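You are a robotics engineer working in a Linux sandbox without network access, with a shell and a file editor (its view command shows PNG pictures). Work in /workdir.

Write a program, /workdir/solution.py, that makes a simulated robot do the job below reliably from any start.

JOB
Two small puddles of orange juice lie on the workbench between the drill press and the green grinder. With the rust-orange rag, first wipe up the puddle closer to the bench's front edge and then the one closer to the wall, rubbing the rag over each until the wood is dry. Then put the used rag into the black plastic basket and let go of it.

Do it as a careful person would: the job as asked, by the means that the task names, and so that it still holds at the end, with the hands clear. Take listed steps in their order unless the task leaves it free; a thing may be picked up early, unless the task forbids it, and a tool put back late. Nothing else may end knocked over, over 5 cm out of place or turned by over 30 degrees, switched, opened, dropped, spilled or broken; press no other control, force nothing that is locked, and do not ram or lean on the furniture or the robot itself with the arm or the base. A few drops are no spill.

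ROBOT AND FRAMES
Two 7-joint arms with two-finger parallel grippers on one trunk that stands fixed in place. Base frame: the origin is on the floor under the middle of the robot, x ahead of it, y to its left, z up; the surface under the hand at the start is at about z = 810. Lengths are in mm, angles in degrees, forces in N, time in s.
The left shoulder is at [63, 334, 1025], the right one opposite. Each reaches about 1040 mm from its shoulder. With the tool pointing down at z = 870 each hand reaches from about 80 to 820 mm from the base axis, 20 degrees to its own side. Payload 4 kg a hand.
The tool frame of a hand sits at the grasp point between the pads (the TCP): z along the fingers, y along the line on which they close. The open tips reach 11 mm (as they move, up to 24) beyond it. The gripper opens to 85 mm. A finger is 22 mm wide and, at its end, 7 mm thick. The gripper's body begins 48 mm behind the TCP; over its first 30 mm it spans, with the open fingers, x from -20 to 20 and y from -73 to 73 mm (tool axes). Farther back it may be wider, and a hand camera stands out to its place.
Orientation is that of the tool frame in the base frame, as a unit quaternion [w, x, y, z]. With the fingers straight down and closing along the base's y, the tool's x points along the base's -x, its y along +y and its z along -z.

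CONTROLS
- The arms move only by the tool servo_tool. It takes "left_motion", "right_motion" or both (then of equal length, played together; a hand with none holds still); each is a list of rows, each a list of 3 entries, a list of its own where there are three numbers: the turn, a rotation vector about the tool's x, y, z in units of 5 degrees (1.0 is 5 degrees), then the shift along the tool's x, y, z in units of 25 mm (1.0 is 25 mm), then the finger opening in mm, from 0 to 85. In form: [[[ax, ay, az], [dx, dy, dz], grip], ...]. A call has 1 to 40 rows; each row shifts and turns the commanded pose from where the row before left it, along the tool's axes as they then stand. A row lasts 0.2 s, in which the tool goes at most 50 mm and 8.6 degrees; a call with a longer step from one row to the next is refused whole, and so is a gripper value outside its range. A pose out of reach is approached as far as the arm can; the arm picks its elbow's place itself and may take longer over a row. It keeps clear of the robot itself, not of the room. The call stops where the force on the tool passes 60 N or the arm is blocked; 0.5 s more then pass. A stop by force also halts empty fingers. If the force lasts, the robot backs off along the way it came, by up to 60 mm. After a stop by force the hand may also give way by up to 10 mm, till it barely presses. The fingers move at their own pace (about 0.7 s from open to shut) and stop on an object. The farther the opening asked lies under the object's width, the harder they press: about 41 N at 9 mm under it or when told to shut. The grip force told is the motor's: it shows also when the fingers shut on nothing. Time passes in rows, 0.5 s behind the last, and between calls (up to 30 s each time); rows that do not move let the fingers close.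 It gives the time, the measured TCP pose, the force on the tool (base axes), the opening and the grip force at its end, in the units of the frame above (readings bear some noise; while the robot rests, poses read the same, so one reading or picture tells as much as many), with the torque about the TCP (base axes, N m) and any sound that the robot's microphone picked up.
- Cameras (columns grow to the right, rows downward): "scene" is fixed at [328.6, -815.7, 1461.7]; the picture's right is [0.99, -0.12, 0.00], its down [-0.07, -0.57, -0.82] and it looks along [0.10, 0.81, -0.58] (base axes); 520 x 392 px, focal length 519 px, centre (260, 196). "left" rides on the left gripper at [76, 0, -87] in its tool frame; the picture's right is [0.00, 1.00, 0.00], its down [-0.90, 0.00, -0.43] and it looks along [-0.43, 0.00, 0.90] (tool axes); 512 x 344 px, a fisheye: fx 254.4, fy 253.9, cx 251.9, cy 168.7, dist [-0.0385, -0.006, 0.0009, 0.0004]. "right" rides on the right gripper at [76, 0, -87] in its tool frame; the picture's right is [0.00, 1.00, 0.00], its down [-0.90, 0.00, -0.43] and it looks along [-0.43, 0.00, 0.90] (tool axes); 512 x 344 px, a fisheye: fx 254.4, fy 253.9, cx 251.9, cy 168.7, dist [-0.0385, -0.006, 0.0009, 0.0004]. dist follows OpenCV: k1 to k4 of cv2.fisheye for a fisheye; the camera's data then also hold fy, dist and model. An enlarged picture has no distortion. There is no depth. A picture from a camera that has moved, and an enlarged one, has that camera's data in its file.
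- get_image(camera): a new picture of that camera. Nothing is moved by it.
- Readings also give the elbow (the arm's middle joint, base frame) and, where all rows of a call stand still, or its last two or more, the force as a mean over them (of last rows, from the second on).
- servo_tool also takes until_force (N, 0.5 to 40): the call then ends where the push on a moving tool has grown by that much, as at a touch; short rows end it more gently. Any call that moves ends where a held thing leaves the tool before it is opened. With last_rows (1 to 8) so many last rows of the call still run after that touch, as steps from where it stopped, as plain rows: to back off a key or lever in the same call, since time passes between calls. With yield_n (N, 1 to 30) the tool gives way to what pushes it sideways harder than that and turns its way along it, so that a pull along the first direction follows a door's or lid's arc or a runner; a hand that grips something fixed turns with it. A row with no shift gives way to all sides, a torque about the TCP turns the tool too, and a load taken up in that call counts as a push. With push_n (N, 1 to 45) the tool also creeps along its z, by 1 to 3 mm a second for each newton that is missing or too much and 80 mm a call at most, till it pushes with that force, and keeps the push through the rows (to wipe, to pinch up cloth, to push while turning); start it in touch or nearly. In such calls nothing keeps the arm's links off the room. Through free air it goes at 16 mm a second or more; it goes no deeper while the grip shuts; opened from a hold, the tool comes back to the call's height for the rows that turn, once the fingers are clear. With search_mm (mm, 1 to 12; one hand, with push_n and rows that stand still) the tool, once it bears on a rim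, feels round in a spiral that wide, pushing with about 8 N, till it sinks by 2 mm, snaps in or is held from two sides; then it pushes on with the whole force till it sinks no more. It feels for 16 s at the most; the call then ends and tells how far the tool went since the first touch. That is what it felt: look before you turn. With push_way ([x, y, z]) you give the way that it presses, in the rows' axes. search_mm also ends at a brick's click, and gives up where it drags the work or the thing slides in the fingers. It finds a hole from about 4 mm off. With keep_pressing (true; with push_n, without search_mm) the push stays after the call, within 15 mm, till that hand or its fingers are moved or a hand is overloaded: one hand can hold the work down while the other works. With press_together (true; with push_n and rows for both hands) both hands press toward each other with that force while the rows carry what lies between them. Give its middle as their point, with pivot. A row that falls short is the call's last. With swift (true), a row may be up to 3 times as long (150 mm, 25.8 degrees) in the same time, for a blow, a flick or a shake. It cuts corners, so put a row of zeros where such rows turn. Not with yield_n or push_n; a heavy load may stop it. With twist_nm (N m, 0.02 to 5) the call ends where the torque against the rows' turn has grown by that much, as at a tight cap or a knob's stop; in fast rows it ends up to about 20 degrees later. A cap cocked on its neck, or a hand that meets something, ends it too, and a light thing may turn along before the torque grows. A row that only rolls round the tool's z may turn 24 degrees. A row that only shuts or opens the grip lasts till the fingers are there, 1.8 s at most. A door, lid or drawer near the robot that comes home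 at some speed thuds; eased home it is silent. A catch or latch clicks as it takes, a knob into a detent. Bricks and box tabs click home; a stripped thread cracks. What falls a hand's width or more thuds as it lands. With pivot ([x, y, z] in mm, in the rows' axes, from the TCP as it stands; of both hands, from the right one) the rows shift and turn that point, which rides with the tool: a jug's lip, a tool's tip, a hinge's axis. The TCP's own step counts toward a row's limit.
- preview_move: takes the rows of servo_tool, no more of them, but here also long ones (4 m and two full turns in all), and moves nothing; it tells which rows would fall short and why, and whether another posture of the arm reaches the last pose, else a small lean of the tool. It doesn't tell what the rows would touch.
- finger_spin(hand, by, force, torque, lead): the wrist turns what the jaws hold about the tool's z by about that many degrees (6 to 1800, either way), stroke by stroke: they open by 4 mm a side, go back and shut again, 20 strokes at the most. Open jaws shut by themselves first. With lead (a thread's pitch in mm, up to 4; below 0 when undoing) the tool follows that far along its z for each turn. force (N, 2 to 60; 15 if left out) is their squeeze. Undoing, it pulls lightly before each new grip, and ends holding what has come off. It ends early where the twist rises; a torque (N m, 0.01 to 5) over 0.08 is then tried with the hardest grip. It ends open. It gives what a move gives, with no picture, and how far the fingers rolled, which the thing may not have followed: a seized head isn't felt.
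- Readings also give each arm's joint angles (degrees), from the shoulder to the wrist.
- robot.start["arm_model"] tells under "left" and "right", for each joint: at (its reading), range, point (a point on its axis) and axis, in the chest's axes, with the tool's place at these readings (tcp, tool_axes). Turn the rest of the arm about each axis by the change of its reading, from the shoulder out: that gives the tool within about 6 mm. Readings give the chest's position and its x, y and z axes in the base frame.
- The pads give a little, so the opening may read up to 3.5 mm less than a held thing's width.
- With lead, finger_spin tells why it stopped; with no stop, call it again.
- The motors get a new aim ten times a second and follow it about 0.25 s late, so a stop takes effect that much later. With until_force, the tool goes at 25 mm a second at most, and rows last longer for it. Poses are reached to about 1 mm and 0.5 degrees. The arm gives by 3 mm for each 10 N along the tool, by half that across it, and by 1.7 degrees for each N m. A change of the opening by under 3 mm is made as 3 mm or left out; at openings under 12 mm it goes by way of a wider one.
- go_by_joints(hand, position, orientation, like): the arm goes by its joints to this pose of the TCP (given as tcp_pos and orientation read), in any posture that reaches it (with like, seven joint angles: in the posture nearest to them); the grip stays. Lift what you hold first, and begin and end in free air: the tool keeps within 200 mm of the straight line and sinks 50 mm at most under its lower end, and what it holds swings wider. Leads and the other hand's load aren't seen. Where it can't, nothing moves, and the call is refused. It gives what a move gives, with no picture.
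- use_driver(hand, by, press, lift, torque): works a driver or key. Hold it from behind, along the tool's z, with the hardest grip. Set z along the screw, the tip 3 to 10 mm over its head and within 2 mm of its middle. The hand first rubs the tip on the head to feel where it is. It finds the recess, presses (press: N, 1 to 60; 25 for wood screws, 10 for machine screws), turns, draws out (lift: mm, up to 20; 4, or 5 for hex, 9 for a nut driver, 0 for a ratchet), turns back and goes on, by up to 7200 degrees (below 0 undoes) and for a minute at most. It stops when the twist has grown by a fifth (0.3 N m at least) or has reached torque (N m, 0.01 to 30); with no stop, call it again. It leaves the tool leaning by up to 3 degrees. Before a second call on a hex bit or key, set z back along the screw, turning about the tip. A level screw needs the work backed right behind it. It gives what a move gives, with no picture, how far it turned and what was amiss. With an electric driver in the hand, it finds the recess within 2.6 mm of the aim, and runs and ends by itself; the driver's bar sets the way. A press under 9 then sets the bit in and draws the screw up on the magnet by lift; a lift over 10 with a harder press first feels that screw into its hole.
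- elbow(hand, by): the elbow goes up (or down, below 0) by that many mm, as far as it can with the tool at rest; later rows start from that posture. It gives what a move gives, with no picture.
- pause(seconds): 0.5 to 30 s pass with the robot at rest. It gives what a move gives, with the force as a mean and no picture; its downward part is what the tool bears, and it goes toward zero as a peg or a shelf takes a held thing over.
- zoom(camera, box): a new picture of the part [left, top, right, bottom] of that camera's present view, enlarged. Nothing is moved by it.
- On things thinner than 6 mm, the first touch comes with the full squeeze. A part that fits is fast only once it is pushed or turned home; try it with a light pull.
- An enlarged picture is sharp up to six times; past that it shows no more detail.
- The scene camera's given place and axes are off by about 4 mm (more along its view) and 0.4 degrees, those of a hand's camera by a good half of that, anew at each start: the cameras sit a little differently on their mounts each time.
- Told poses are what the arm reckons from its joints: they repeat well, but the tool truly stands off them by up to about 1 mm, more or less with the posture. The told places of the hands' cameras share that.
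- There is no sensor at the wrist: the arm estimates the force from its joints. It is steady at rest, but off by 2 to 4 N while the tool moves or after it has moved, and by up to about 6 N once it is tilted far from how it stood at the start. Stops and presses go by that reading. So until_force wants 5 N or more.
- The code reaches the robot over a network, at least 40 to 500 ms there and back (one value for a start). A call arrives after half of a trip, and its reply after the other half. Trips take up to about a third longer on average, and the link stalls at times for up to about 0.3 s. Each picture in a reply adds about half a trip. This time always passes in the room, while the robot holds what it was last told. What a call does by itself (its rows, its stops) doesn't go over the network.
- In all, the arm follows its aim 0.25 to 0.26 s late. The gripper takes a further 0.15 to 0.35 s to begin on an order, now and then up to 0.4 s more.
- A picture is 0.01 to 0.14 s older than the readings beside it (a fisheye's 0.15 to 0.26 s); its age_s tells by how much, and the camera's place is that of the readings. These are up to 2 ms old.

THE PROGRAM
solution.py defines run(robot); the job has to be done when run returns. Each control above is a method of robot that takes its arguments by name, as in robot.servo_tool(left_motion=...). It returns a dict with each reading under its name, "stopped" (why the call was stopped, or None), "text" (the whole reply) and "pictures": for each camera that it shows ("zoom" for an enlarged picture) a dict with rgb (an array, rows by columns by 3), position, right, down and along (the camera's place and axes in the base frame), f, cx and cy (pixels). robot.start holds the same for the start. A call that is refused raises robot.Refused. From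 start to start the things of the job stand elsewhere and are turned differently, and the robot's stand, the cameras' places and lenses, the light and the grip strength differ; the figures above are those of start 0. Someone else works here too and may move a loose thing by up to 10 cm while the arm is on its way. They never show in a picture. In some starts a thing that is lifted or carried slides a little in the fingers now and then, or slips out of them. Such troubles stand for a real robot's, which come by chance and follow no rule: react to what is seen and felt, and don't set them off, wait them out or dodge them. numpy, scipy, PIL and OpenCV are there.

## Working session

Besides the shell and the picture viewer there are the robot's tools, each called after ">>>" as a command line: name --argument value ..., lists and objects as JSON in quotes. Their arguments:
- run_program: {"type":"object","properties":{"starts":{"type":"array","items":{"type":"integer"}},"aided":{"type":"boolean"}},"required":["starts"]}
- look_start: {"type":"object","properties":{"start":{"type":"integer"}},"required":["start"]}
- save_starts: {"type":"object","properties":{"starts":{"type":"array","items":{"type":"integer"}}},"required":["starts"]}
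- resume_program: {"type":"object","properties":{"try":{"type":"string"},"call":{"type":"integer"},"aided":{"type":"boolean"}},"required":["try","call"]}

Start 0 reads:
clock: 0.0
left_tcp_pos: [359.4, 113.2, 1145.6]
left_orientation: [0.001, 0.0, 1.0, -0.001]
left_wrist_force: [0.0, 0.0, 0.0]
left_ft_torque: [0.0, 0.0, 0.0]
left_gripper_width: 85.2
left_gripper_force: 0.1
left_joint angles: [33.6, 7.6, -2.4, 80.0, 0.3, 92.3, 143.9]
left_elbow: [109.0, 303.9, 1442.0]
right_tcp_pos: [411.3, -205.9, 1118.8]
right_orientation: [0.0, 0.0, 1.0, 0.0]
right_wrist_force: [0.0, 0.0, 0.0]
right_ft_torque: [0.0, 0.0, 0.0]
right_gripper_width: 85.2
right_gripper_force: 0.1
right_joint angles: [-30.1, 18.4, -68.5, 82.9, 17.1, 90.1, 142.6]
right_elbow: [166.1, -402.0, 1426.0]
chest position: [0.0, 0.1, 1025.0]
chest axes: [[1.0, 0.0, 0.0], [0.0, 1.0, 0.0], [0.0, 0.0, 1.0]]
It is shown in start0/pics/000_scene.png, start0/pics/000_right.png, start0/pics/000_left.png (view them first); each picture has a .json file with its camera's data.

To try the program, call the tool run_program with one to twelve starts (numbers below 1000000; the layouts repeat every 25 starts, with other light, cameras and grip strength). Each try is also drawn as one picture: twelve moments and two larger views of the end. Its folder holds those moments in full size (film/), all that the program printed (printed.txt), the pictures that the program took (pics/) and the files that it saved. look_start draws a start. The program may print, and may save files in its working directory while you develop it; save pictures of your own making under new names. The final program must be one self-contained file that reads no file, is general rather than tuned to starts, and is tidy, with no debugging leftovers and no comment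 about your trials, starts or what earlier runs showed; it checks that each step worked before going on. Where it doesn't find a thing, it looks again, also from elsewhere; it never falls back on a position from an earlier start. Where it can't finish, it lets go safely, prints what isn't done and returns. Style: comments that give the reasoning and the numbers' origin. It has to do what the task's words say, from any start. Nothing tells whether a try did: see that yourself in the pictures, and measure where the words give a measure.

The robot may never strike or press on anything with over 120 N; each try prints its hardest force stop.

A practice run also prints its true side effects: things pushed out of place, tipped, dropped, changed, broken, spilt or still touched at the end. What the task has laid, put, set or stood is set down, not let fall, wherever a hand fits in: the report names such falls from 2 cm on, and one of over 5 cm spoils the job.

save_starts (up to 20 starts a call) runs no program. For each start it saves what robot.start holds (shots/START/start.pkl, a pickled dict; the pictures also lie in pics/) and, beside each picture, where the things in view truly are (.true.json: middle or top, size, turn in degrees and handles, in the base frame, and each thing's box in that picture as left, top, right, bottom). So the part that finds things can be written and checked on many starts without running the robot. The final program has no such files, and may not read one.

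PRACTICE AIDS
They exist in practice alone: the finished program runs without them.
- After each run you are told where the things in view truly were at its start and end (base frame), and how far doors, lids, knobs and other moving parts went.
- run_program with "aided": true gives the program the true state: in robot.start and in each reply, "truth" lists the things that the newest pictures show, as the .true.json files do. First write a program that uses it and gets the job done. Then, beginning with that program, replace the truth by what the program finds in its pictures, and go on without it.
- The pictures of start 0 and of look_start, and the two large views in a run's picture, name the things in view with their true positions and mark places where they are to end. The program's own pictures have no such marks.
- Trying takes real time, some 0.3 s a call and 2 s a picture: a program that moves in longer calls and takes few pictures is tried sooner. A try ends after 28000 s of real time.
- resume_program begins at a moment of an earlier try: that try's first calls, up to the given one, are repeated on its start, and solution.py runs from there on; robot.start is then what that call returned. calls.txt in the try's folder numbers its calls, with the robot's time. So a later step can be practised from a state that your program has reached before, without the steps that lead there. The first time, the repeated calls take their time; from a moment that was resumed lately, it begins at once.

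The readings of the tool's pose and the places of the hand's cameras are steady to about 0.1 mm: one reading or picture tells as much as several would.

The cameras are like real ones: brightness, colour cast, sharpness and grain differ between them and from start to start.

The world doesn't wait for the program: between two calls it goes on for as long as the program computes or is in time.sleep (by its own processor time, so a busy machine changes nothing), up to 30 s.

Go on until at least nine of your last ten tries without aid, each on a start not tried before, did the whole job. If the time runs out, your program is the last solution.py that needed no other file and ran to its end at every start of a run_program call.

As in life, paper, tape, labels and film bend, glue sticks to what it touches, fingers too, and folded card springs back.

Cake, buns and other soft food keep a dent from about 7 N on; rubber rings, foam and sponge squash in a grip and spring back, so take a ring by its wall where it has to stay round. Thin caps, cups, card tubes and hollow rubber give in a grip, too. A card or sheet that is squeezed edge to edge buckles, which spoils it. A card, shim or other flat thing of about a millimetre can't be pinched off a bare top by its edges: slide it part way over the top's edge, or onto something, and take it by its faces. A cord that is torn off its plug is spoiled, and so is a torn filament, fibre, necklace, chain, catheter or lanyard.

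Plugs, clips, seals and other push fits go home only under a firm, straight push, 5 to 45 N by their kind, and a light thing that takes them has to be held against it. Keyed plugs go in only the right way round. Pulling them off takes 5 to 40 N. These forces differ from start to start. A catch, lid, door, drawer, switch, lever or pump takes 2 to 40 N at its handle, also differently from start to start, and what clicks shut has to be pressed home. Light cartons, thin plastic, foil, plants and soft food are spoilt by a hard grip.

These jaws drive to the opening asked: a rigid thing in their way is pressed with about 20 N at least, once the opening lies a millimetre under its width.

```bash
cd /workdir; ls -laR . | head -50; cat start0/pics/*.json
```

```text
.:
total 16
drwxr-xr-x  4 agent agent 4096 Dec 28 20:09 .
drwxr-xr-x 22 root  root  4096 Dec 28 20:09 ..
drwxr-xr-x  2 agent agent 4096 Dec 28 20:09 pics
drwxr-xr-x  3 agent agent 4096 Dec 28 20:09 start0

./pics:
total 8
drwxr-xr-x 2 agent agent 4096 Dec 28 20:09 .
drwxr-xr-x 4 agent agent 4096 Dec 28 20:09 ..

./start0:
total 12
drwxr-xr-x 3 agent agent 4096 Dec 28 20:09 .
drwxr-xr-x 4 agent agent 4096 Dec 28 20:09 ..
drwxr-xr-x 2 agent agent 4096 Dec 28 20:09 pics

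./start0/pics:
total 828
drwxr-xr-x 2 agent agent   4096 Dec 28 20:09 .
drwxr-xr-x 3 agent agent   4096 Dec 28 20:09 ..
-rw-r--r-- 1 agent agent    271 Jan  1  1970 000_left.json
-rw-r--r-- 1 agent agent 263871 Jan  1  1970 000_left.png
-rw-r--r-- 1 agent agent    270 Jan  1  1970 000_right.json
-rw-r--r-- 1 agent agent 257345 Jan  1  1970 000_right.png
-rw-r--r-- 1 agent agent    197 Jan  1  1970 000_scene.json
-rw-r--r-- 1 agent agent 302022 Jan  1  1970 000_scene.png
{"position": [283.7, 113.5, 1232.8], "right": [-0.0005, 1.0, -0.0004], "down": [0.9016, 0.0006, 0.4325], "along": [0.4325, -0.0002, -0.9016], "f": 254.4, "cx": 251.9, "cy": 168.7, "fy": 253.9, "dist": [-0.0385, -0.006, 0.0009, 0.0004], "model": "fisheye", "age_s": 0.205}{"position": [335.6, -205.9, 1205.8], "right": [0.0001, 1.0, 0.0001], "down": [0.9025, -0.0001, 0.4307], "along": [0.4307, 0.0001, -0.9024], "f": 254.4, "cx": 251.9, "cy": 168.7, "fy": 253.9, "dist": [-0.0385, -0.006, 0.0009, 0.0004], "model": "fisheye", "age_s": 0.171}{"position": [328.6, -815.7, 1461.7], "right": [0.9926, -0.1211, 0.0], "down": [-0.0701, -0.5745, -0.8155], "along": [0.0988, 0.8095, -0.5788], "f": 519.2, "cx": 260.0, "cy": 196.0, "age_s": 0.117}
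```

View /workdir/start0/pics/000_scene.png

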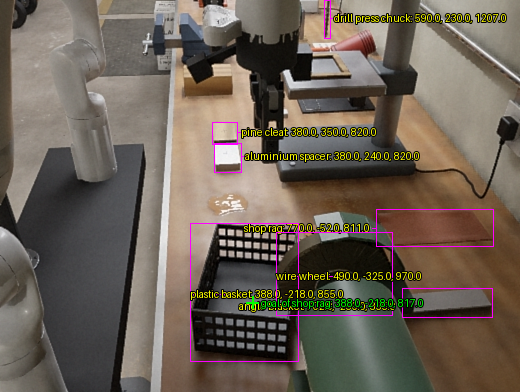

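View /workdir/start0/pics/000_right.png

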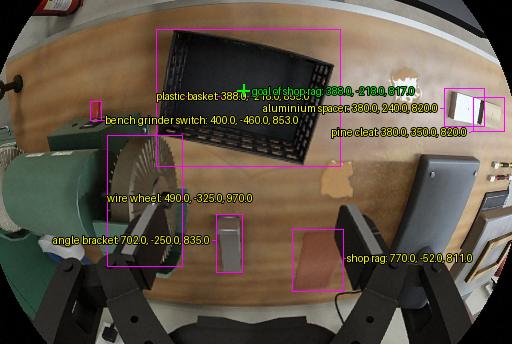

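View /workdir/start0/pics/000_left.png

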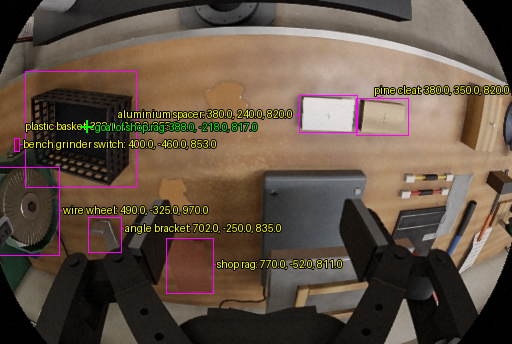

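>>> save_starts --starts '[0,1,2,3,4,5,6,7,8,9,10,11,12]'

```text
shots/0: start.pkl, pics/000_scene.true.json, pics/000_right.true.json, pics/000_left.true.json
shots/1: start.pkl, pics/000_scene.true.json, pics/000_right.true.json, pics/000_left.true.json
shots/2: start.pkl, pics/000_scene.true.json, pics/000_right.true.json, pics/000_left.true.json
shots/3: start.pkl, pics/000_scene.true.json, pics/000_right.true.json, pics/000_left.true.json
shots/4: start.pkl, pics/000_scene.true.json, pics/000_right.true.json, pics/000_left.true.json
shots/5: start.pkl, pics/000_scene.true.json, pics/000_right.true.json, pics/000_left.true.json
shots/6: start.pkl, pics/000_scene.true.json, pics/000_right.true.json, pics/000_left.true.json
shots/7: start.pkl, pics/000_scene.true.json, pics/000_right.true.json, pics/000_left.true.json
shots/8: start.pkl, pics/000_scene.true.json, pics/000_right.true.json, pics/000_left.true.json
shots/9: start.pkl, pics/000_scene.true.json, pics/000_right.true.json, pics/000_left.true.json
shots/10: start.pkl, pics/000_scene.true.json, pics/000_right.true.json, pics/000_left.true.json
shots/11: start.pkl, pics/000_scene.true.json, pics/000_right.true.json, pics/000_left.true.json
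shots/12: start.pkl, pics/000_scene.true.json, pics/000_right.true.json, pics/000_left.true.json
```

```bash
cd /workdir; ls shots/0/pics; cat shots/0/pics/000_right.true.json; echo; cat shots/0/pics/000_scene.true.json; echo; python3 -c "
import pickle
d=pickle.load(open('shots/0/start.pkl','rb'))
for k,v in d.items():
    if k=='pictures':
        for c,p in v.items(): print(c,{a:(b if a!='rgb' else b.shape) for a,b in p.items()})
    else: print(k,v)
"; nproc; free -g; python3 -c "import cv2,scipy,numpy;print(cv2.__version__,scipy.__version__,numpy.__version__)"; pip list 2>/dev/null
```

```text
000_left.json
000_left.png
000_left.true.json
000_right.json
000_right.png
000_right.true.json
000_scene.json
000_scene.png
000_scene.true.json
{"time_s": 0.0, "things": [{"name": "shop rag", "centre": [770.0, -52.0, 811.0], "corners": [[870.0, -2.0, 811.0], [669.0, 0.0, 811.0], [671.0, -99.0, 811.0], [871.0, -101.0, 811.0]], "top_z": 818.0, "own_corners": [[871.0, -101.0, 811.0], [869.0, -101.0, 813.0], [671.0, -96.0, 812.0], [671.0, -99.0, 811.0]], "lies_open": 0.52, "box": [292, 229, 343, 291]}, {"name": "plastic basket", "centre": [388.0, -218.0, 855.0], "size": [200.0, 140.0, 90.0], "yaw": -103.0, "tilt": 0, "foot_top_z": [810.0, 900.0], "box": [156, 29, 340, 166]}, {"name": "wire wheel", "centre": [490.0, -325.0, 970.0], "moves": "turns", "axis": [0.0, -1.0, 0.0], "pivot": [490.0, -325.0, 970.0], "now": 0.0, "shut_open": [0.0, 360.0], "box": [107, 135, 182, 266]}, {"name": "drill press chuck", "centre": [590.0, 230.0, 1207.0], "moves": "turns", "axis": [0.0, 0.0, -1.0], "pivot": [590.0, 230.0, 1210.0], "now": 0.0, "shut_open": [0.0, 360.0]}, {"name": "aluminium spacer", "centre": [380.0, 240.0, 820.0], "size": [90.0, 56.0, 20.0], "yaw": -90.0, "tilt": 0, "foot_top_z":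 [810.0, 830.0], "box": [444, 88, 484, 126]}, {"name": "bench grinder switch", "centre": [400.0, -460.0, 853.0], "handles": [[392.0, -460.0, 850.0]], "moves": "turns", "axis": [0.0, 1.0, 0.0], "pivot": [414.0, -460.0, 860.0], "now": -0.0, "shut_open": [0.0, 50.0], "box": [90, 101, 101, 120]}, {"name": "pine cleat", "centre": [380.0, 350.0, 820.0], "size": [90.0, 56.0, 20.0], "yaw": -90.0, "tilt": 0, "foot_top_z": [810.0, 830.0], "box": [473, 97, 504, 131]}, {"name": "angle bracket", "centre": [702.0, -250.0, 835.0], "size": [40.0, 160.0, 50.0], "yaw": -90.0, "tilt": 0, "foot_top_z": [810.0, 860.0], "box": [216, 214, 242, 272]}]}
{"time_s": 0.0, "things": [{"name": "shop rag", "centre": [770.0, -52.0, 811.0], "corners": [[870.0, -2.0, 811.0], [669.0, 0.0, 811.0], [671.0, -99.0, 811.0], [871.0, -101.0, 811.0]], "top_z": 818.0, "own_corners": [[871.0, -101.0, 811.0], [869.0, -101.0, 813.0], [671.0, -96.0, 812.0], [671.0, -99.0, 811.0]], "lies_open": 0.52, "box": [376, 209, 493, 246]}, {"name": "plastic basket", "centre": [388.0, -218.0, 855.0], "size": [200.0, 140.0, 90.0], "yaw": -103.0, "tilt": 0, "foot_top_z": [810.0, 900.0], "box": [190, 223, 298, 361]}, {"name": "wire wheel", "centre": [490.0, -325.0, 970.0], "moves": "turns", "axis": [0.0, -1.0, 0.0], "pivot": [490.0, -325.0, 970.0], "now": 0.0, "shut_open": [0.0, 360.0], "box": [276, 232, 392, 315]}, {"name": "drill press chuck", "centre": [590.0, 230.0, 1207.0], "moves": "turns", "axis": [0.0, 0.0, -1.0], "pivot": [590.0, 230.0, 1210.0], "now": 0.0, "shut_open": [0.0, 360.0], "box": [324, 0, 330, 38]}, {"name": "aluminium spacer", "centre": [380.0, 240.0, 820.0], "size": [90.0, 56.0, 20.0], "yaw": -90.0, "tilt": 0, "foot_top_z": [810.0, 830.0], "box": [214, 143, 241, 172]}, {"name": "bench grinder switch", "centre":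 [400.0, -460.0, 853.0], "handles": [[392.0, -460.0, 850.0]], "moves": "turns", "axis": [0.0, 1.0, 0.0], "pivot": [414.0, -460.0, 860.0], "now": -0.0, "shut_open": [0.0, 50.0]}, {"name": "pine cleat", "centre": [380.0, 350.0, 820.0], "size": [90.0, 56.0, 20.0], "yaw": -90.0, "tilt": 0, "foot_top_z": [810.0, 830.0], "box": [212, 122, 237, 144]}, {"name": "angle bracket", "centre": [702.0, -250.0, 835.0], "size": [40.0, 160.0, 50.0], "yaw": -90.0, "tilt": 0, "foot_top_z": [810.0, 860.0], "box": [402, 288, 492, 317]}]}
stopped None
text clock: 0.0
left_tcp_pos: [359.4, 113.2, 1145.6]
left_orientation: [0.001, 0.0, 1.0, -0.001]
left_wrist_force: [0.0, 0.0, 0.0]
left_ft_torque: [0.0, 0.0, 0.0]
left_gripper_width: 85.2
left_gripper_force: 0.1
left_joint angles: [33.6, 7.6, -2.4, 80.0, 0.3, 92.3, 143.9]
left_elbow: [109.0, 303.9, 1442.0]
right_tcp_pos: [411.3, -205.9, 1118.8]
right_orientation: [0.0, 0.0, 1.0, 0.0]
right_wrist_force: [0.0, 0.0, 0.0]
right_ft_torque: [0.0, 0.0, 0.0]
right_gripper_width: 85.2
right_gripper_force: 0.1
right_joint angles: [-30.1, 18.4, -68.5, 82.9, 17.1, 90.1, 142.6]
right_elbow: [166.1, -402.0, 1426.0]
chest position: [0.0, 0.1, 1025.0]
chest axes: [[1.0, 0.0, 0.0], [0.0, 1.0, 0.0], [0.0, 0.0, 1.0]]
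clock 0.0
left_tcp_pos [359.4, 113.2, 1145.6]
left_orientation [0.001, 0.0, 1.0, -0.001]
left_wrist_force [0.0, 0.0, 0.0]
left_ft_torque [0.0, 0.0, 0.0]
left_gripper_width 85.2
left_gripper_force 0.1
left_joint angles [33.6, 7.6, -2.4, 80.0, 0.3, 92.3, 143.9]
left_elbow [109.0, 303.9, 1442.0]
right_tcp_pos [411.3, -205.9, 1118.8]
right_orientation [0.0, 0.0, 1.0, 0.0]
right_wrist_force [0.0, 0.0, 0.0]
right_ft_torque [0.0, 0.0, 0.0]
right_gripper_width 85.2
right_gripper_force 0.1
right_joint angles [-30.1, 18.4, -68.5, 82.9, 17.1, 90.1, 142.6]
right_elbow [166.1, -402.0, 1426.0]
chest position [0.0, 0.1, 1025.0]
chest axes [[1.0, 0.0, 0.0], [0.0, 1.0, 0.0], [0.0, 0.0, 1.0]]
scene {'position': array([ 328.6, -815.7, 1461.7]), 'right': array([ 0.9926, -0.1211,  0.    ]), 'down': array([-0.0701, -0.5745, -0.8155]), 'along': array([ 0.0988,  0.8095, -0.5788]), 'f': 519.2, 'cx': 260.0, 'cy': 196.0, 'age_s': 0.117, 'rgb': (392, 520, 3)}
right {'position': array([ 335.6, -205.9, 1205.8]), 'right': array([1.e-04, 1.e+00, 1.e-04]), 'down': array([ 9.025e-01, -1.000e-04,  4.307e-01]), 'along': array([ 4.307e-01,  1.000e-04, -9.024e-01]), 'f': 254.4, 'cx': 251.9, 'cy': 168.7, 'fy': 253.9, 'dist': array([-0.0385, -0.006 ,  0.0009,  0.0004]), 'model': 'fisheye', 'age_s': 0.171, 'rgb': (344, 512, 3)}
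left {'position': array([ 283.7,  113.5, 1232.8]), 'right': array([-5.e-04,  1.e+00, -4.e-04]), 'down': array([9.016e-01, 6.000e-04, 4.325e-01]), 'along': array([ 4.325e-01, -2.000e-04, -9.016e-01]), 'f': 254.4, 'cx': 251.9, 'cy': 168.7, 'fy': 253.9, 'dist': array([-0.0385, -0.006 ,  0.0009,  0.0004]), 'model': 'fisheye', 'age_s': 0.205, 'rgb': (344, 512, 3)}
arm_model {'left': {'at': [33.65, 7.58, -2.43, 80.04, 0.32, 92.29, 143.94], 'range': [[-175.0, 175.0], [-126.0, 126.0], [-175.0, 175.0], [2.0, 145.0], [-175.0, 175.0], [-117.0, 117.0], [-175.0, 175.0]], 'point': [[60.0, 330.0, -128.4], [63.0, 334.5, 0.0], [89.6, 324.4, 208.5], [109.0, 303.9, 417.1], [273.6, 176.2, 425.8], [359.1, 113.7, 430.2], [359.2, 113.4, 262.8]], 'axis': [[0.0, 0.0, -1.0], [0.5541, 0.8324, 0.0], [0.1099, -0.0731, 0.9913], [0.5886, 0.8084, -0.0056], [0.8078, -0.5879, 0.0416], [0.5884, 0.8085, 0.0], [0.0013, -0.0009, -1.0]], 'slides': [False, False, False, False, False, False, False], 'tcp': [359.4, 113.3, 120.7], 'tool_axes': [[-1.0, -0.0002, -0.0013], [-0.0002, 1.0, -0.0009], [0.0013, -0.0009, -1.0]]}, 'right': {'at': [-30.07, 18.43, -68.55, 82.94, 17.1, 90.12, 142.57], 'range': [[-175.0, 175.0], [-126.0, 126.0], [-175.0, 175.0], [2.0, 145.0], [-175.0, 175.0], [-117.0, 117.0], [-175.0, 175.0]], 'point': [[60.0, -330.0, -128.4], [57.3, -334.7, 0.0], [111.7, -373.5, 199.6], [165.5, -402.0, 401.1], [327.4, -270.6, 403.3], [411.5, -206.1, 403.5], [411.3, -206.0, 236.1]], 'axis': [[0.0, 0.0, 1.0], [0.5011, 0.8654, 0.0], [-0.2736, 0.1584, -0.9487], [-0.5808, 0.759, 0.2942], [-0.7945, -0.6073, -0.0018], [-0.6073, 0.7945, 0.0002], [0.0003, 0.0, 1.0]], 'slides': [False, False, False, False, False, False, False], 'tcp': [411.3, -205.9, 94.0], 'tool_axes': [[-1.0, 0.0006, 0.0003], [0.0006, 1.0, 0.0001], [-0.0003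, 0.0, -1.0]]}}
2
               total        used        free      shared  buff/cache   available
Mem:               3           0           3           0           0           3
Swap:              0           0           0
4.12.0 1.16.1 2.3.5
```

```bash
cd /workdir; cat > montage.py <<'E'
import sys,cv2,numpy as np,pickle
def load(s): return pickle.load(open(f'shots/{s}/start.pkl','rb'))
if __name__=='__main__':
    rows=[]
    for s in sys.argv[2:]:
        d=load(s); ims=[]
        for c in ('scene','right','left'):
            im=d['pictures'][c]['rgb'][:,:,::-1].copy()
            im=cv2.copyMakeBorder(im,0,392-im.shape[0],0,0,0)
            ims.append(im)
        r=np.hstack(ims); cv2.putText(r,s,(5,25),0,1,(0,255,255),2); rows.append(r)
    cv2.imwrite(sys.argv[1],np.vstack(rows))
E
mkdir -p view; python3 montage.py view/m0.png 0 1 2; python3 montage.py view/m1.png 3 4 5;python3 montage.py view/m2.png 6 7 8;python3 montage.py view/m3.png 9 10 11
python3 - <<'E'
import json,pickle
for s in range(13):
    T={}
    for c in('scene','right','left'):
        for t in json.load(open(f'shots/{s}/pics/000_{c}.true.json'))['things']: T[t['name']]=t
    d=pickle.load(open(f'shots/{s}/start.pkl','rb'))
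    print(s,d['left_tcp_pos'],d['right_tcp_pos'],d['pictures']['scene']['position'])
    for n,t in T.items():
        print('   ',n,t['centre'],t.get('yaw',''),t.get('corners',''),t.get('top_z',''),t.get('size',''),t.get('own_corners',''))
E
```

```text
0 [359.4, 113.2, 1145.6] [411.3, -205.9, 1118.8] [ 328.6 -815.7 1461.7]
    shop rag [770.0, -52.0, 811.0]  [[870.0, -2.0, 811.0], [669.0, 0.0, 811.0], [671.0, -99.0, 811.0], [871.0, -101.0, 811.0]] 818.0  [[871.0, -101.0, 811.0], [869.0, -101.0, 813.0], [671.0, -96.0, 812.0], [671.0, -99.0, 811.0]]
    plastic basket [388.0, -218.0, 855.0] -103.0   [200.0, 140.0, 90.0] 
    wire wheel [490.0, -325.0, 970.0]     
    drill press chuck [590.0, 230.0, 1207.0]     
    aluminium spacer [380.0, 240.0, 820.0] -90.0   [90.0, 56.0, 20.0] 
    bench grinder switch [400.0, -460.0, 853.0]     
    pine cleat [380.0, 350.0, 820.0] -90.0   [90.0, 56.0, 20.0] 
    angle bracket [702.0, -250.0, 835.0] -90.0   [40.0, 160.0, 50.0] 
1 [389.8, 243.3, 1191.7] [446.2, -111.0, 1124.9] [ 819.9 -562.8 1542.7]
    shop rag [820.0, 48.0, 811.0]  [[920.0, 98.0, 811.0], [719.0, 100.0, 811.0], [721.0, 1.0, 811.0], [921.0, -1.0, 811.0]] 818.0  [[921.0, -1.0, 811.0], [919.0, -1.0, 813.0], [721.0, 4.0, 812.0], [721.0, 1.0, 811.0]]
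    plastic basket [364.0, -96.0, 855.0] -91.0   [200.0, 140.0, 90.0] 
    drill press guard [506.0, 330.0, 1300.0]     
    wire wheel [540.0, -225.0, 970.0]     
    drill press chuck [640.0, 330.0, 1207.0]     
    drill press quill [640.0, 330.0, 1307.0]     
    drill press feed lever [690.0, 226.0, 1370.0]     
    bench grinder switch [450.0, -360.0, 853.0]     
    aluminium spacer [430.0, 340.0, 820.0] -90.0   [90.0, 56.0, 20.0] 
    pine cleat [430.0, 450.0, 820.0] -90.0   [90.0, 56.0, 20.0] 
2 [337.5, 165.1, 1174.9] [418.5, -191.2, 1091.3] [ 806.9 -463.  1692.1]
    shop rag [870.0, -2.0, 811.0]  [[970.0, 48.0, 811.0], [769.0, 50.0, 811.0], [771.0, -49.0, 811.0], [971.0, -51.0, 811.0]] 818.0  [[971.0, -51.0, 811.0], [969.0, -51.0, 813.0], [771.0, -46.0, 812.0], [771.0, -49.0, 811.0]]
    plastic basket [419.0, -71.0, 855.0] 1.0   [200.0, 140.0, 90.0] 
    wire wheel [590.0, -275.0, 970.0]     
    bench grinder switch [500.0, -410.0, 853.0]     
    drill press chuck [690.0, 280.0, 1207.0]     
    drill press quill [690.0, 280.0, 1307.0]     
    aluminium spacer [480.0, 290.0, 820.0] -90.0   [90.0, 56.0, 20.0] 
    buffing wheel [590.0, -585.0, 970.0]     
    drill press feed lever [740.0, 176.0, 1370.0]     
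    pine cleat [480.0, 400.0, 820.0] -90.0   [90.0, 56.0, 20.0] 
3 [426.8, 171.1, 1143.6] [395.2, -235.4, 1165.2] [ 514.3 -808.7 1464.8]
    shop rag [870.0, -52.0, 811.0]  [[970.0, -2.0, 811.0], [769.0, 0.0, 811.0], [771.0, -99.0, 811.0], [971.0, -101.0, 811.0]] 818.0  [[971.0, -101.0, 811.0], [969.0, -101.0, 813.0], [771.0, -96.0, 812.0], [771.0, -99.0, 811.0]]
    plastic basket [427.0, -208.0, 855.0] 126.0   [200.0, 140.0, 90.0] 
    drill press chuck [690.0, 230.0, 1207.0]     
    wire wheel [590.0, -325.0, 970.0]     
    drill press quill [690.0, 230.0, 1307.0]     
    aluminium spacer [480.0, 240.0, 820.0] -90.0   [90.0, 56.0, 20.0] 
    pine cleat [480.0, 350.0, 820.0] -90.0   [90.0, 56.0, 20.0] 
    drill press feed lever [740.0, 126.0, 1370.0]     
    bench grinder switch [500.0, -460.0, 853.0]     
4 [425.1, 175.2, 1132.3] [437.5, -141.9, 1120.9] [ 470.7 -587.3 1651. ]
    shop rag [770.0, 48.0, 811.0]  [[870.0, 98.0, 811.0], [669.0, 100.0, 811.0], [671.0, 1.0, 811.0], [871.0, -1.0, 811.0]] 818.0  [[871.0, -1.0, 811.0], [869.0, -1.0, 813.0], [671.0, 4.0, 812.0], [671.0, 1.0, 811.0]]
    plastic basket [383.0, -128.0, 855.0] -93.0   [200.0, 140.0, 90.0] 
    wire wheel [490.0, -225.0, 970.0]     
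    drill press chuck [590.0, 330.0, 1207.0]     
    bench grinder switch [400.0, -360.0, 853.0]     
    aluminium spacer [380.0, 340.0, 820.0] -90.0   [90.0, 56.0, 20.0] 
    angle bracket [692.0, -150.0, 835.0] -90.0   [40.0, 160.0, 50.0] 
    pine cleat [380.0, 450.0, 820.0] -90.0   [90.0, 56.0, 20.0] 
    buffing wheel [490.0, -535.0, 970.0]     
5 [367.3, 80.8, 1150.4] [381.3, -257.9, 1149.0] [ 691.5 -787.2 1555.6]
    shop rag [820.0, -52.0, 811.0]  [[920.0, -2.0, 811.0], [719.0, 0.0, 811.0], [721.0, -99.0, 811.0], [921.0, -101.0, 811.0]] 818.0  [[921.0, -101.0, 811.0], [919.0, -101.0, 813.0], [721.0, -96.0, 812.0], [721.0, -99.0, 811.0]]
    plastic basket [352.0, -287.0, 855.0] 83.0   [200.0, 140.0, 90.0] 
    wire wheel [540.0, -325.0, 970.0]     
    drill press guard [506.0, 230.0, 1300.0]     
    drill press chuck [640.0, 230.0, 1207.0]     
    drill press quill [640.0, 230.0, 1307.0]     
    bench grinder switch [450.0, -460.0, 853.0]     
    aluminium spacer [430.0, 240.0, 820.0] -90.0   [90.0, 56.0, 20.0] 
    drill press feed lever [690.0, 126.0, 1370.0]     
    pine cleat [430.0, 350.0, 820.0] -90.0   [90.0, 56.0, 20.0] 
    buffing wheel [540.0, -635.0, 970.0]     
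6 [333.3, 174.6, 1216.0] [354.5, -126.8, 1181.9] [ 557.9 -729.5 1961.5]
    shop rag [770.0, -2.0, 811.0]  [[870.0, 48.0, 811.0], [669.0, 50.0, 811.0], [671.0, -49.0, 811.0], [871.0, -51.0, 811.0]] 818.0  [[871.0, -51.0, 811.0], [869.0, -51.0, 813.0], [671.0, -46.0, 812.0], [671.0, -49.0, 811.0]]
    plastic basket [448.0, -135.0, 855.0] -179.0   [200.0, 140.0, 90.0] 
    drill press guard [456.0, 280.0, 1300.0]     
    drill press chuck [590.0, 280.0, 1207.0]     
    drill press quill [590.0, 280.0, 1307.0]     
    wire wheel [490.0, -275.0, 970.0]     
    drill press feed lever [640.0, 176.0, 1370.0]     
    aluminium spacer [380.0, 290.0, 820.0] -90.0   [90.0, 56.0, 20.0] 
    bench grinder switch [400.0, -410.0, 853.0]     
7 [432.8, 155.3, 1091.1] [392.7, -239.8, 1162.3] [ 615.3 -591.  1688.4]
    shop rag [870.0, -52.0, 811.0]  [[970.0, -2.0, 811.0], [769.0, 0.0, 811.0], [771.0, -99.0, 811.0], [971.0, -101.0, 811.0]] 818.0  [[971.0, -101.0, 811.0], [969.0, -101.0, 813.0], [771.0, -96.0, 812.0], [771.0, -99.0, 811.0]]
    plastic basket [437.0, -183.0, 855.0] 141.0   [200.0, 140.0, 90.0] 
    aluminium spacer [480.0, 240.0, 820.0] -90.0   [90.0, 56.0, 20.0] 
    wire wheel [590.0, -325.0, 970.0]     
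    drill press chuck [690.0, 230.0, 1207.0]     
    pine cleat [480.0, 350.0, 820.0] -90.0   [90.0, 56.0, 20.0] 
    drill press quill [690.0, 230.0, 1307.0]     
    bench grinder switch [500.0, -460.0, 853.0]     
    drill press feed lever [740.0, 126.0, 1370.0]     
8 [361.1, 105.3, 1178.6] [405.5, -216.2, 1144.6] [ 695.8 -565.  1666.6]
    shop rag [820.0, -2.0, 811.0]  [[920.0, 48.0, 811.0], [719.0, 50.0, 811.0], [721.0, -49.0, 811.0], [921.0, -51.0, 811.0]] 818.0  [[921.0, -51.0, 811.0], [919.0, -51.0, 813.0], [721.0, -46.0, 812.0], [721.0, -49.0, 811.0]]
    plastic basket [409.0, -171.0, 855.0] 11.0   [200.0, 140.0, 90.0] 
    wire wheel [540.0, -275.0, 970.0]     
    drill press guard [506.0, 280.0, 1300.0]     
    drill press chuck [640.0, 280.0, 1207.0]     
    bench grinder switch [450.0, -410.0, 853.0]     
    drill press quill [640.0, 280.0, 1307.0]     
    drill press feed lever [690.0, 176.0, 1370.0]     
    aluminium spacer [430.0, 290.0, 820.0] -90.0   [90.0, 56.0, 20.0] 
    buffing wheel [540.0, -585.0, 970.0]     
9 [424.5, 173.9, 1127.0] [405.0, -218.2, 1144.0] [ 818.4 -497.1 1717.9]
    shop rag [820.0, -2.0, 811.0]  [[920.0, 48.0, 811.0], [719.0, 50.0, 811.0], [721.0, -49.0, 811.0], [921.0, -51.0, 811.0]] 818.0  [[921.0, -51.0, 811.0], [919.0, -51.0, 813.0], [721.0, -46.0, 812.0], [721.0, -49.0, 811.0]]
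    plastic basket [370.0, -278.0, 855.0] -73.0   [200.0, 140.0, 90.0] 
    drill press guard [506.0, 280.0, 1300.0]     
    wire wheel [540.0, -275.0, 970.0]     
    drill press chuck [640.0, 280.0, 1207.0]     
    drill press quill [640.0, 280.0, 1307.0]     
    aluminium spacer [430.0, 290.0, 820.0] -90.0   [90.0, 56.0, 20.0] 
    bench grinder switch [450.0, -410.0, 853.0]     
    drill press feed lever [690.0, 176.0, 1370.0]     
    pine cleat [430.0, 400.0, 820.0] -90.0   [90.0, 56.0, 20.0] 
    buffing wheel [540.0, -585.0, 970.0]     
10 [346.3, 147.6, 1221.1] [388.0, -246.4, 1165.9] [ 757.  -982.3 1730.2]
    shop rag [820.0, -52.0, 811.0]  [[920.0, -2.0, 811.0], [719.0, 0.0, 811.0], [721.0, -99.0, 811.0], [921.0, -101.0, 811.0]] 818.0  [[921.0, -101.0, 811.0], [919.0, -101.0, 813.0], [721.0, -96.0, 812.0], [721.0, -99.0, 811.0]]
    plastic basket [414.0, -164.0, 855.0] -71.0   [200.0, 140.0, 90.0] 
    drill press guard [506.0, 230.0, 1300.0]     
    wire wheel [540.0, -325.0, 970.0]     
    drill press switch [570.0, 255.0, 1373.0]     
    drill press chuck [640.0, 230.0, 1207.0]     
    drill press quill [640.0, 230.0, 1307.0]     
    drill press feed lever [690.0, 126.0, 1370.0]     
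    bench grinder switch [450.0, -460.0, 853.0]     
    aluminium spacer [430.0, 240.0, 820.0] -90.0   [90.0, 56.0, 20.0] 
11 [344.2, 152.3, 1194.6] [427.8, -169.1, 1110.8] [ 804.  -711.5 1540.9]
    shop rag [820.0, -2.0, 811.0]  [[920.0, 48.0, 811.0], [719.0, 50.0, 811.0], [721.0, -49.0, 811.0], [921.0, -51.0, 811.0]] 818.0  [[921.0, -51.0, 811.0], [919.0, -51.0, 813.0], [721.0, -46.0, 812.0], [721.0, -49.0, 811.0]]
    plastic basket [344.0, -241.0, 855.0] 91.0   [200.0, 140.0, 90.0] 
    wire wheel [540.0, -275.0, 970.0]     
    drill press guard [506.0, 280.0, 1300.0]     
    drill press chuck [640.0, 280.0, 1207.0]     
    drill press quill [640.0, 280.0, 1307.0]     
    bench grinder switch [450.0, -410.0, 853.0]     
    drill press feed lever [690.0, 176.0, 1370.0]     
    aluminium spacer [430.0, 290.0, 820.0] -90.0   [90.0, 56.0, 20.0] 
    angle bracket [762.0, -200.0, 835.0] -90.0   [40.0, 160.0, 50.0] 
12 [363.2, 98.6, 1152.4] [405.8, -216.3, 1159.0] [ 616.8 -665.7 1598.8]
    shop rag [820.0, -52.0, 811.0]  [[920.0, -2.0, 811.0], [719.0, 0.0, 811.0], [721.0, -99.0, 811.0], [921.0, -101.0, 811.0]] 818.0  [[921.0, -101.0, 811.0], [919.0, -101.0, 813.0], [721.0, -96.0, 812.0], [721.0, -99.0, 811.0]]
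    plastic basket [401.0, -112.0, 855.0] -108.0   [200.0, 140.0, 90.0] 
    drill press guard [506.0, 230.0, 1300.0]     
    wire wheel [540.0, -325.0, 970.0]     
    drill press chuck [640.0, 230.0, 1207.0]     
    drill press quill [640.0, 230.0, 1307.0]     
    aluminium spacer [430.0, 240.0, 820.0] -90.0   [90.0, 56.0, 20.0] 
    bench grinder switch [450.0, -460.0, 853.0]     
    drill press feed lever [690.0, 126.0, 1370.0]     
    pine cleat [430.0, 350.0, 820.0] -90.0   [90.0, 56.0, 20.0] 
```

View /workdir/view/m0.png

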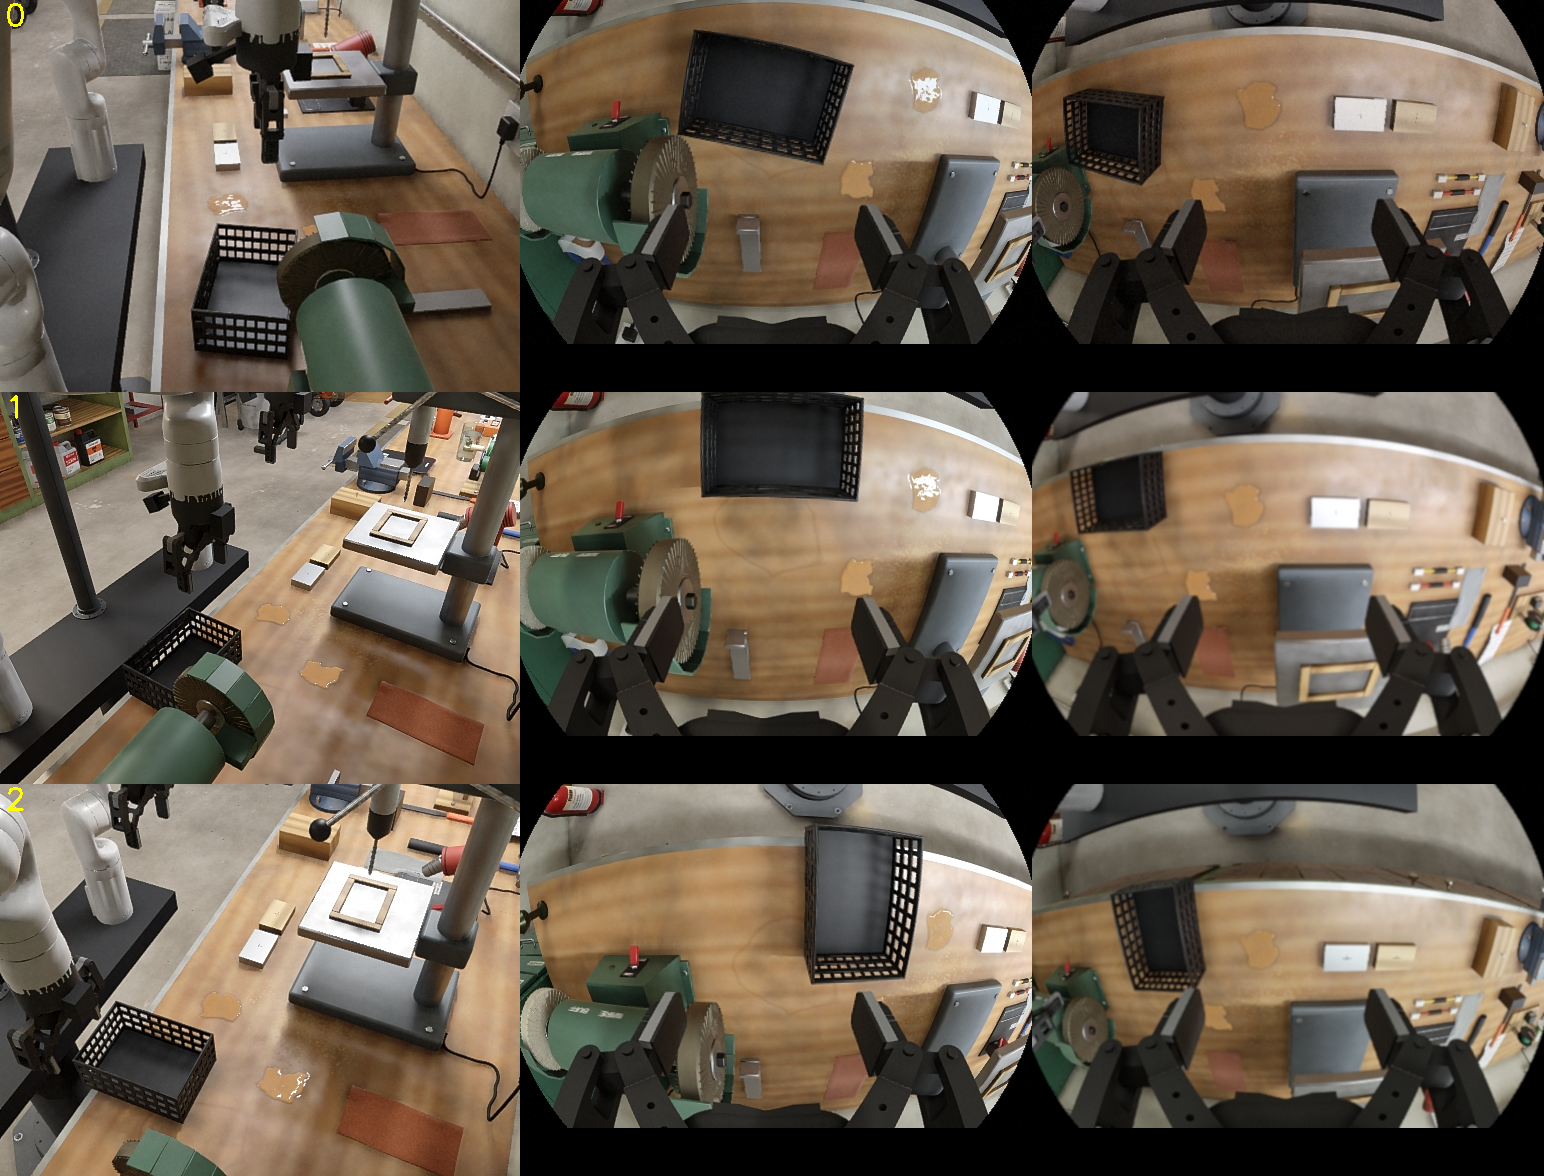

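View /workdir/view/m1.png

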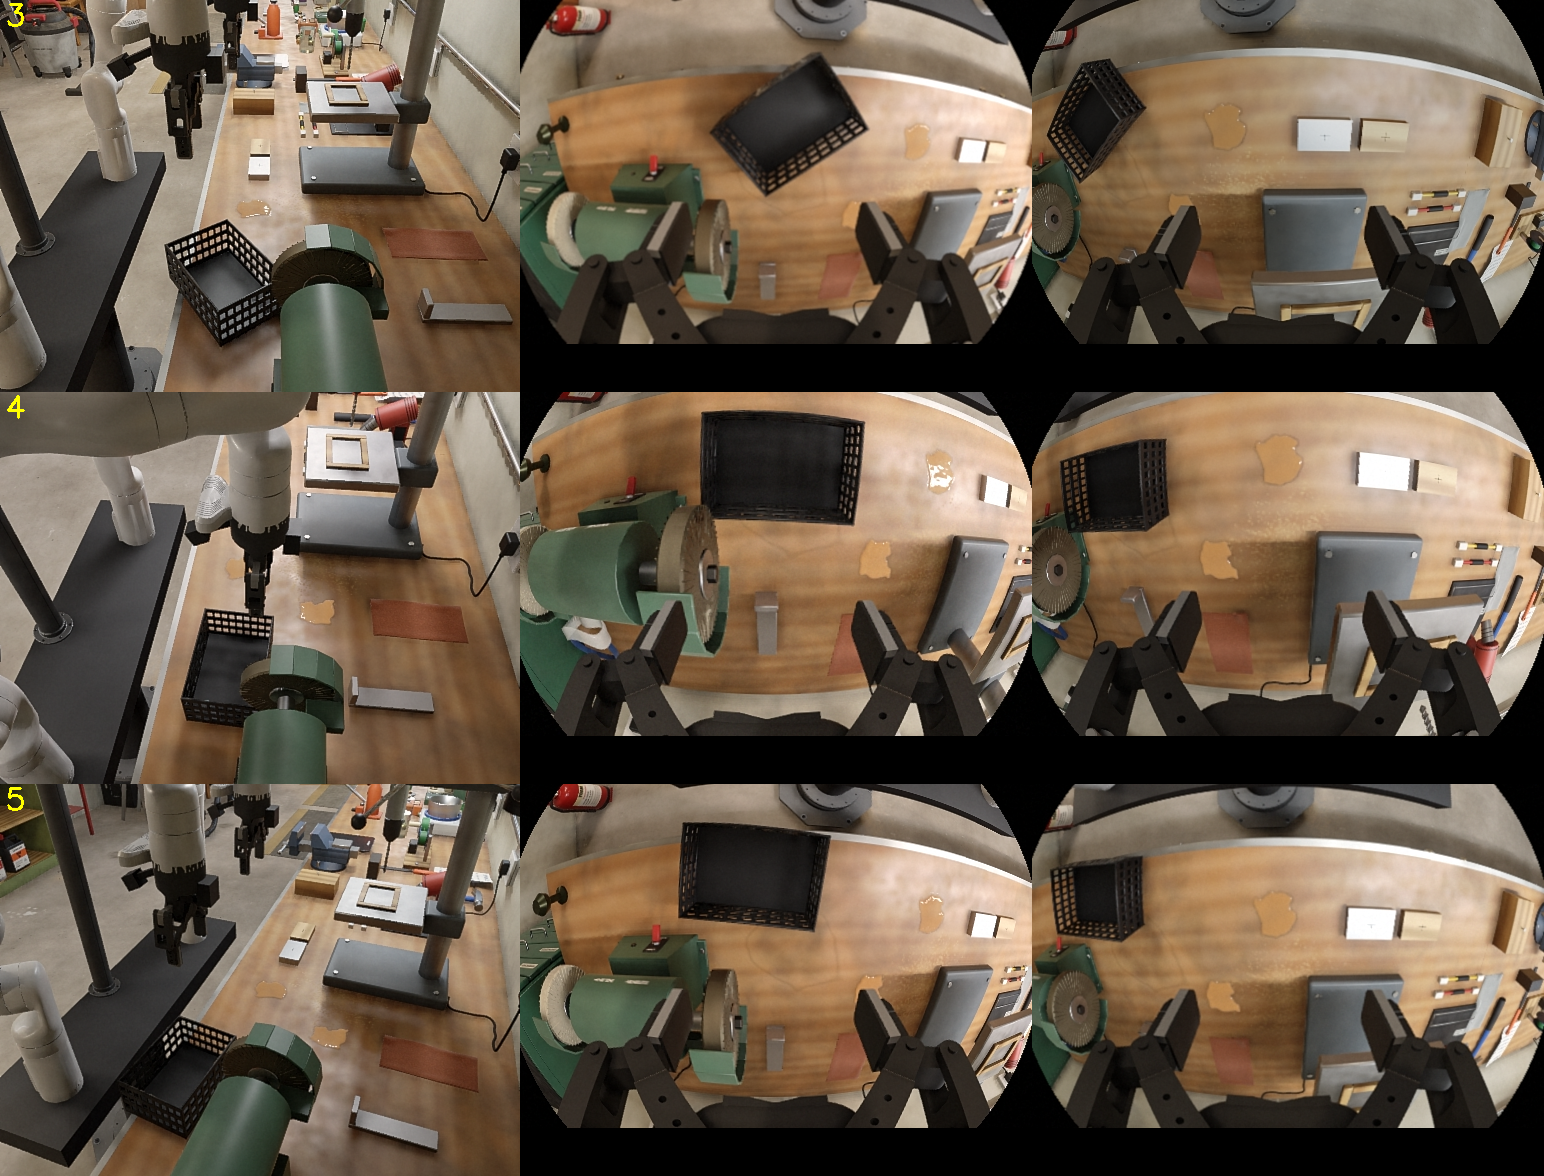

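```bash
cd /workdir; cat > geo.py <<'E'
import numpy as np, cv2, pickle, json
def load(s): return pickle.load(open(f'shots/{s}/start.pkl','rb'))
def truth(s):
    T={}
    for c in('scene','right','left'):
        for t in json.load(open(f'shots/{s}/pics/000_{c}.true.json'))['things']: T[t['name']]=t
    return T
def loadpic(png):
    p=json.load(open(png[:-4]+'.json')); p={k:(np.array(v) if isinstance(v,list) else v) for k,v in p.items()}
    p['rgb']=cv2.imread(png)[:,:,::-1].copy(); return p
def project(p,P):
    d=np.asarray(P,float)-p['position']
    x,y,z=d@p['right'],d@p['down'],d@p['along']
    if p.get('model')=='fisheye':
        r=np.hypot(x,y)+1e-9; th=np.arctan2(r,z); k=p['dist']; t2=th*th
        s=th*(1+t2*(k[0]+t2*(k[1]+t2*(k[2]+t2*k[3]))))/r
        return np.stack([p['cx']+p['f']*s*x,p['cy']+p.get('fy',p['f'])*s*y],-1)
    z=np.where(z>1,z,np.nan)
    return np.stack([p['cx']+p['f']*x/z,p['cy']+p.get('fy',p['f'])*y/z],-1)
def ortho(p,x0,x1,y0,y1,z=810,res=1.0):
    # rows: x decreasing (far at top), cols: y decreasing
    X,Y=np.meshgrid(np.arange(x1,x0,-res),np.arange(y1,y0,-res),indexing='ij')
    uv=np.nan_to_num(project(p,np.stack([X,Y,np.full_like(X,z)],-1)),nan=-10).astype(np.float32)
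    return cv2.remap(p['rgb'],uv[...,0],uv[...,1],cv2.INTER_CUBIC)
def grid(im,x0,x1,y0,y1,res,step=100):
    im=im.copy()
    for x in range(int(np.ceil(x0/step)*step),int(x1),step):
        r=int((x1-x)/res); cv2.line(im,(0,r),(8,r),(0,255,255),1); cv2.putText(im,str(x),(9,r+4),0,.35,(0,255,255),1)
        for y in range(int(np.ceil(y0/step)*step),int(y1),step):
            cv2.drawMarker(im,(int((y1-y)/res),r),(0,255,255),0,5)
    for y in range(int(np.ceil(y0/step)*step),int(y1),step):
        c=int((y1-y)/res); cv2.putText(im,str(y),(c-10,10),0,.35,(0,255,255),1)
    return im
E
python3 - <<'E'
from geo import *
rows=[]
for s in (0,1):
    d=load(s); b=(200,1000,-400,350)
    rows.append(np.hstack([grid(ortho(d['pictures'][c],*b,res=1.4),*b,1.4) for c in('scene','right','left')]))
cv2.imwrite('view/o.png',np.vstack(rows)[:,:,::-1])
E
```

```text
(no output)
```

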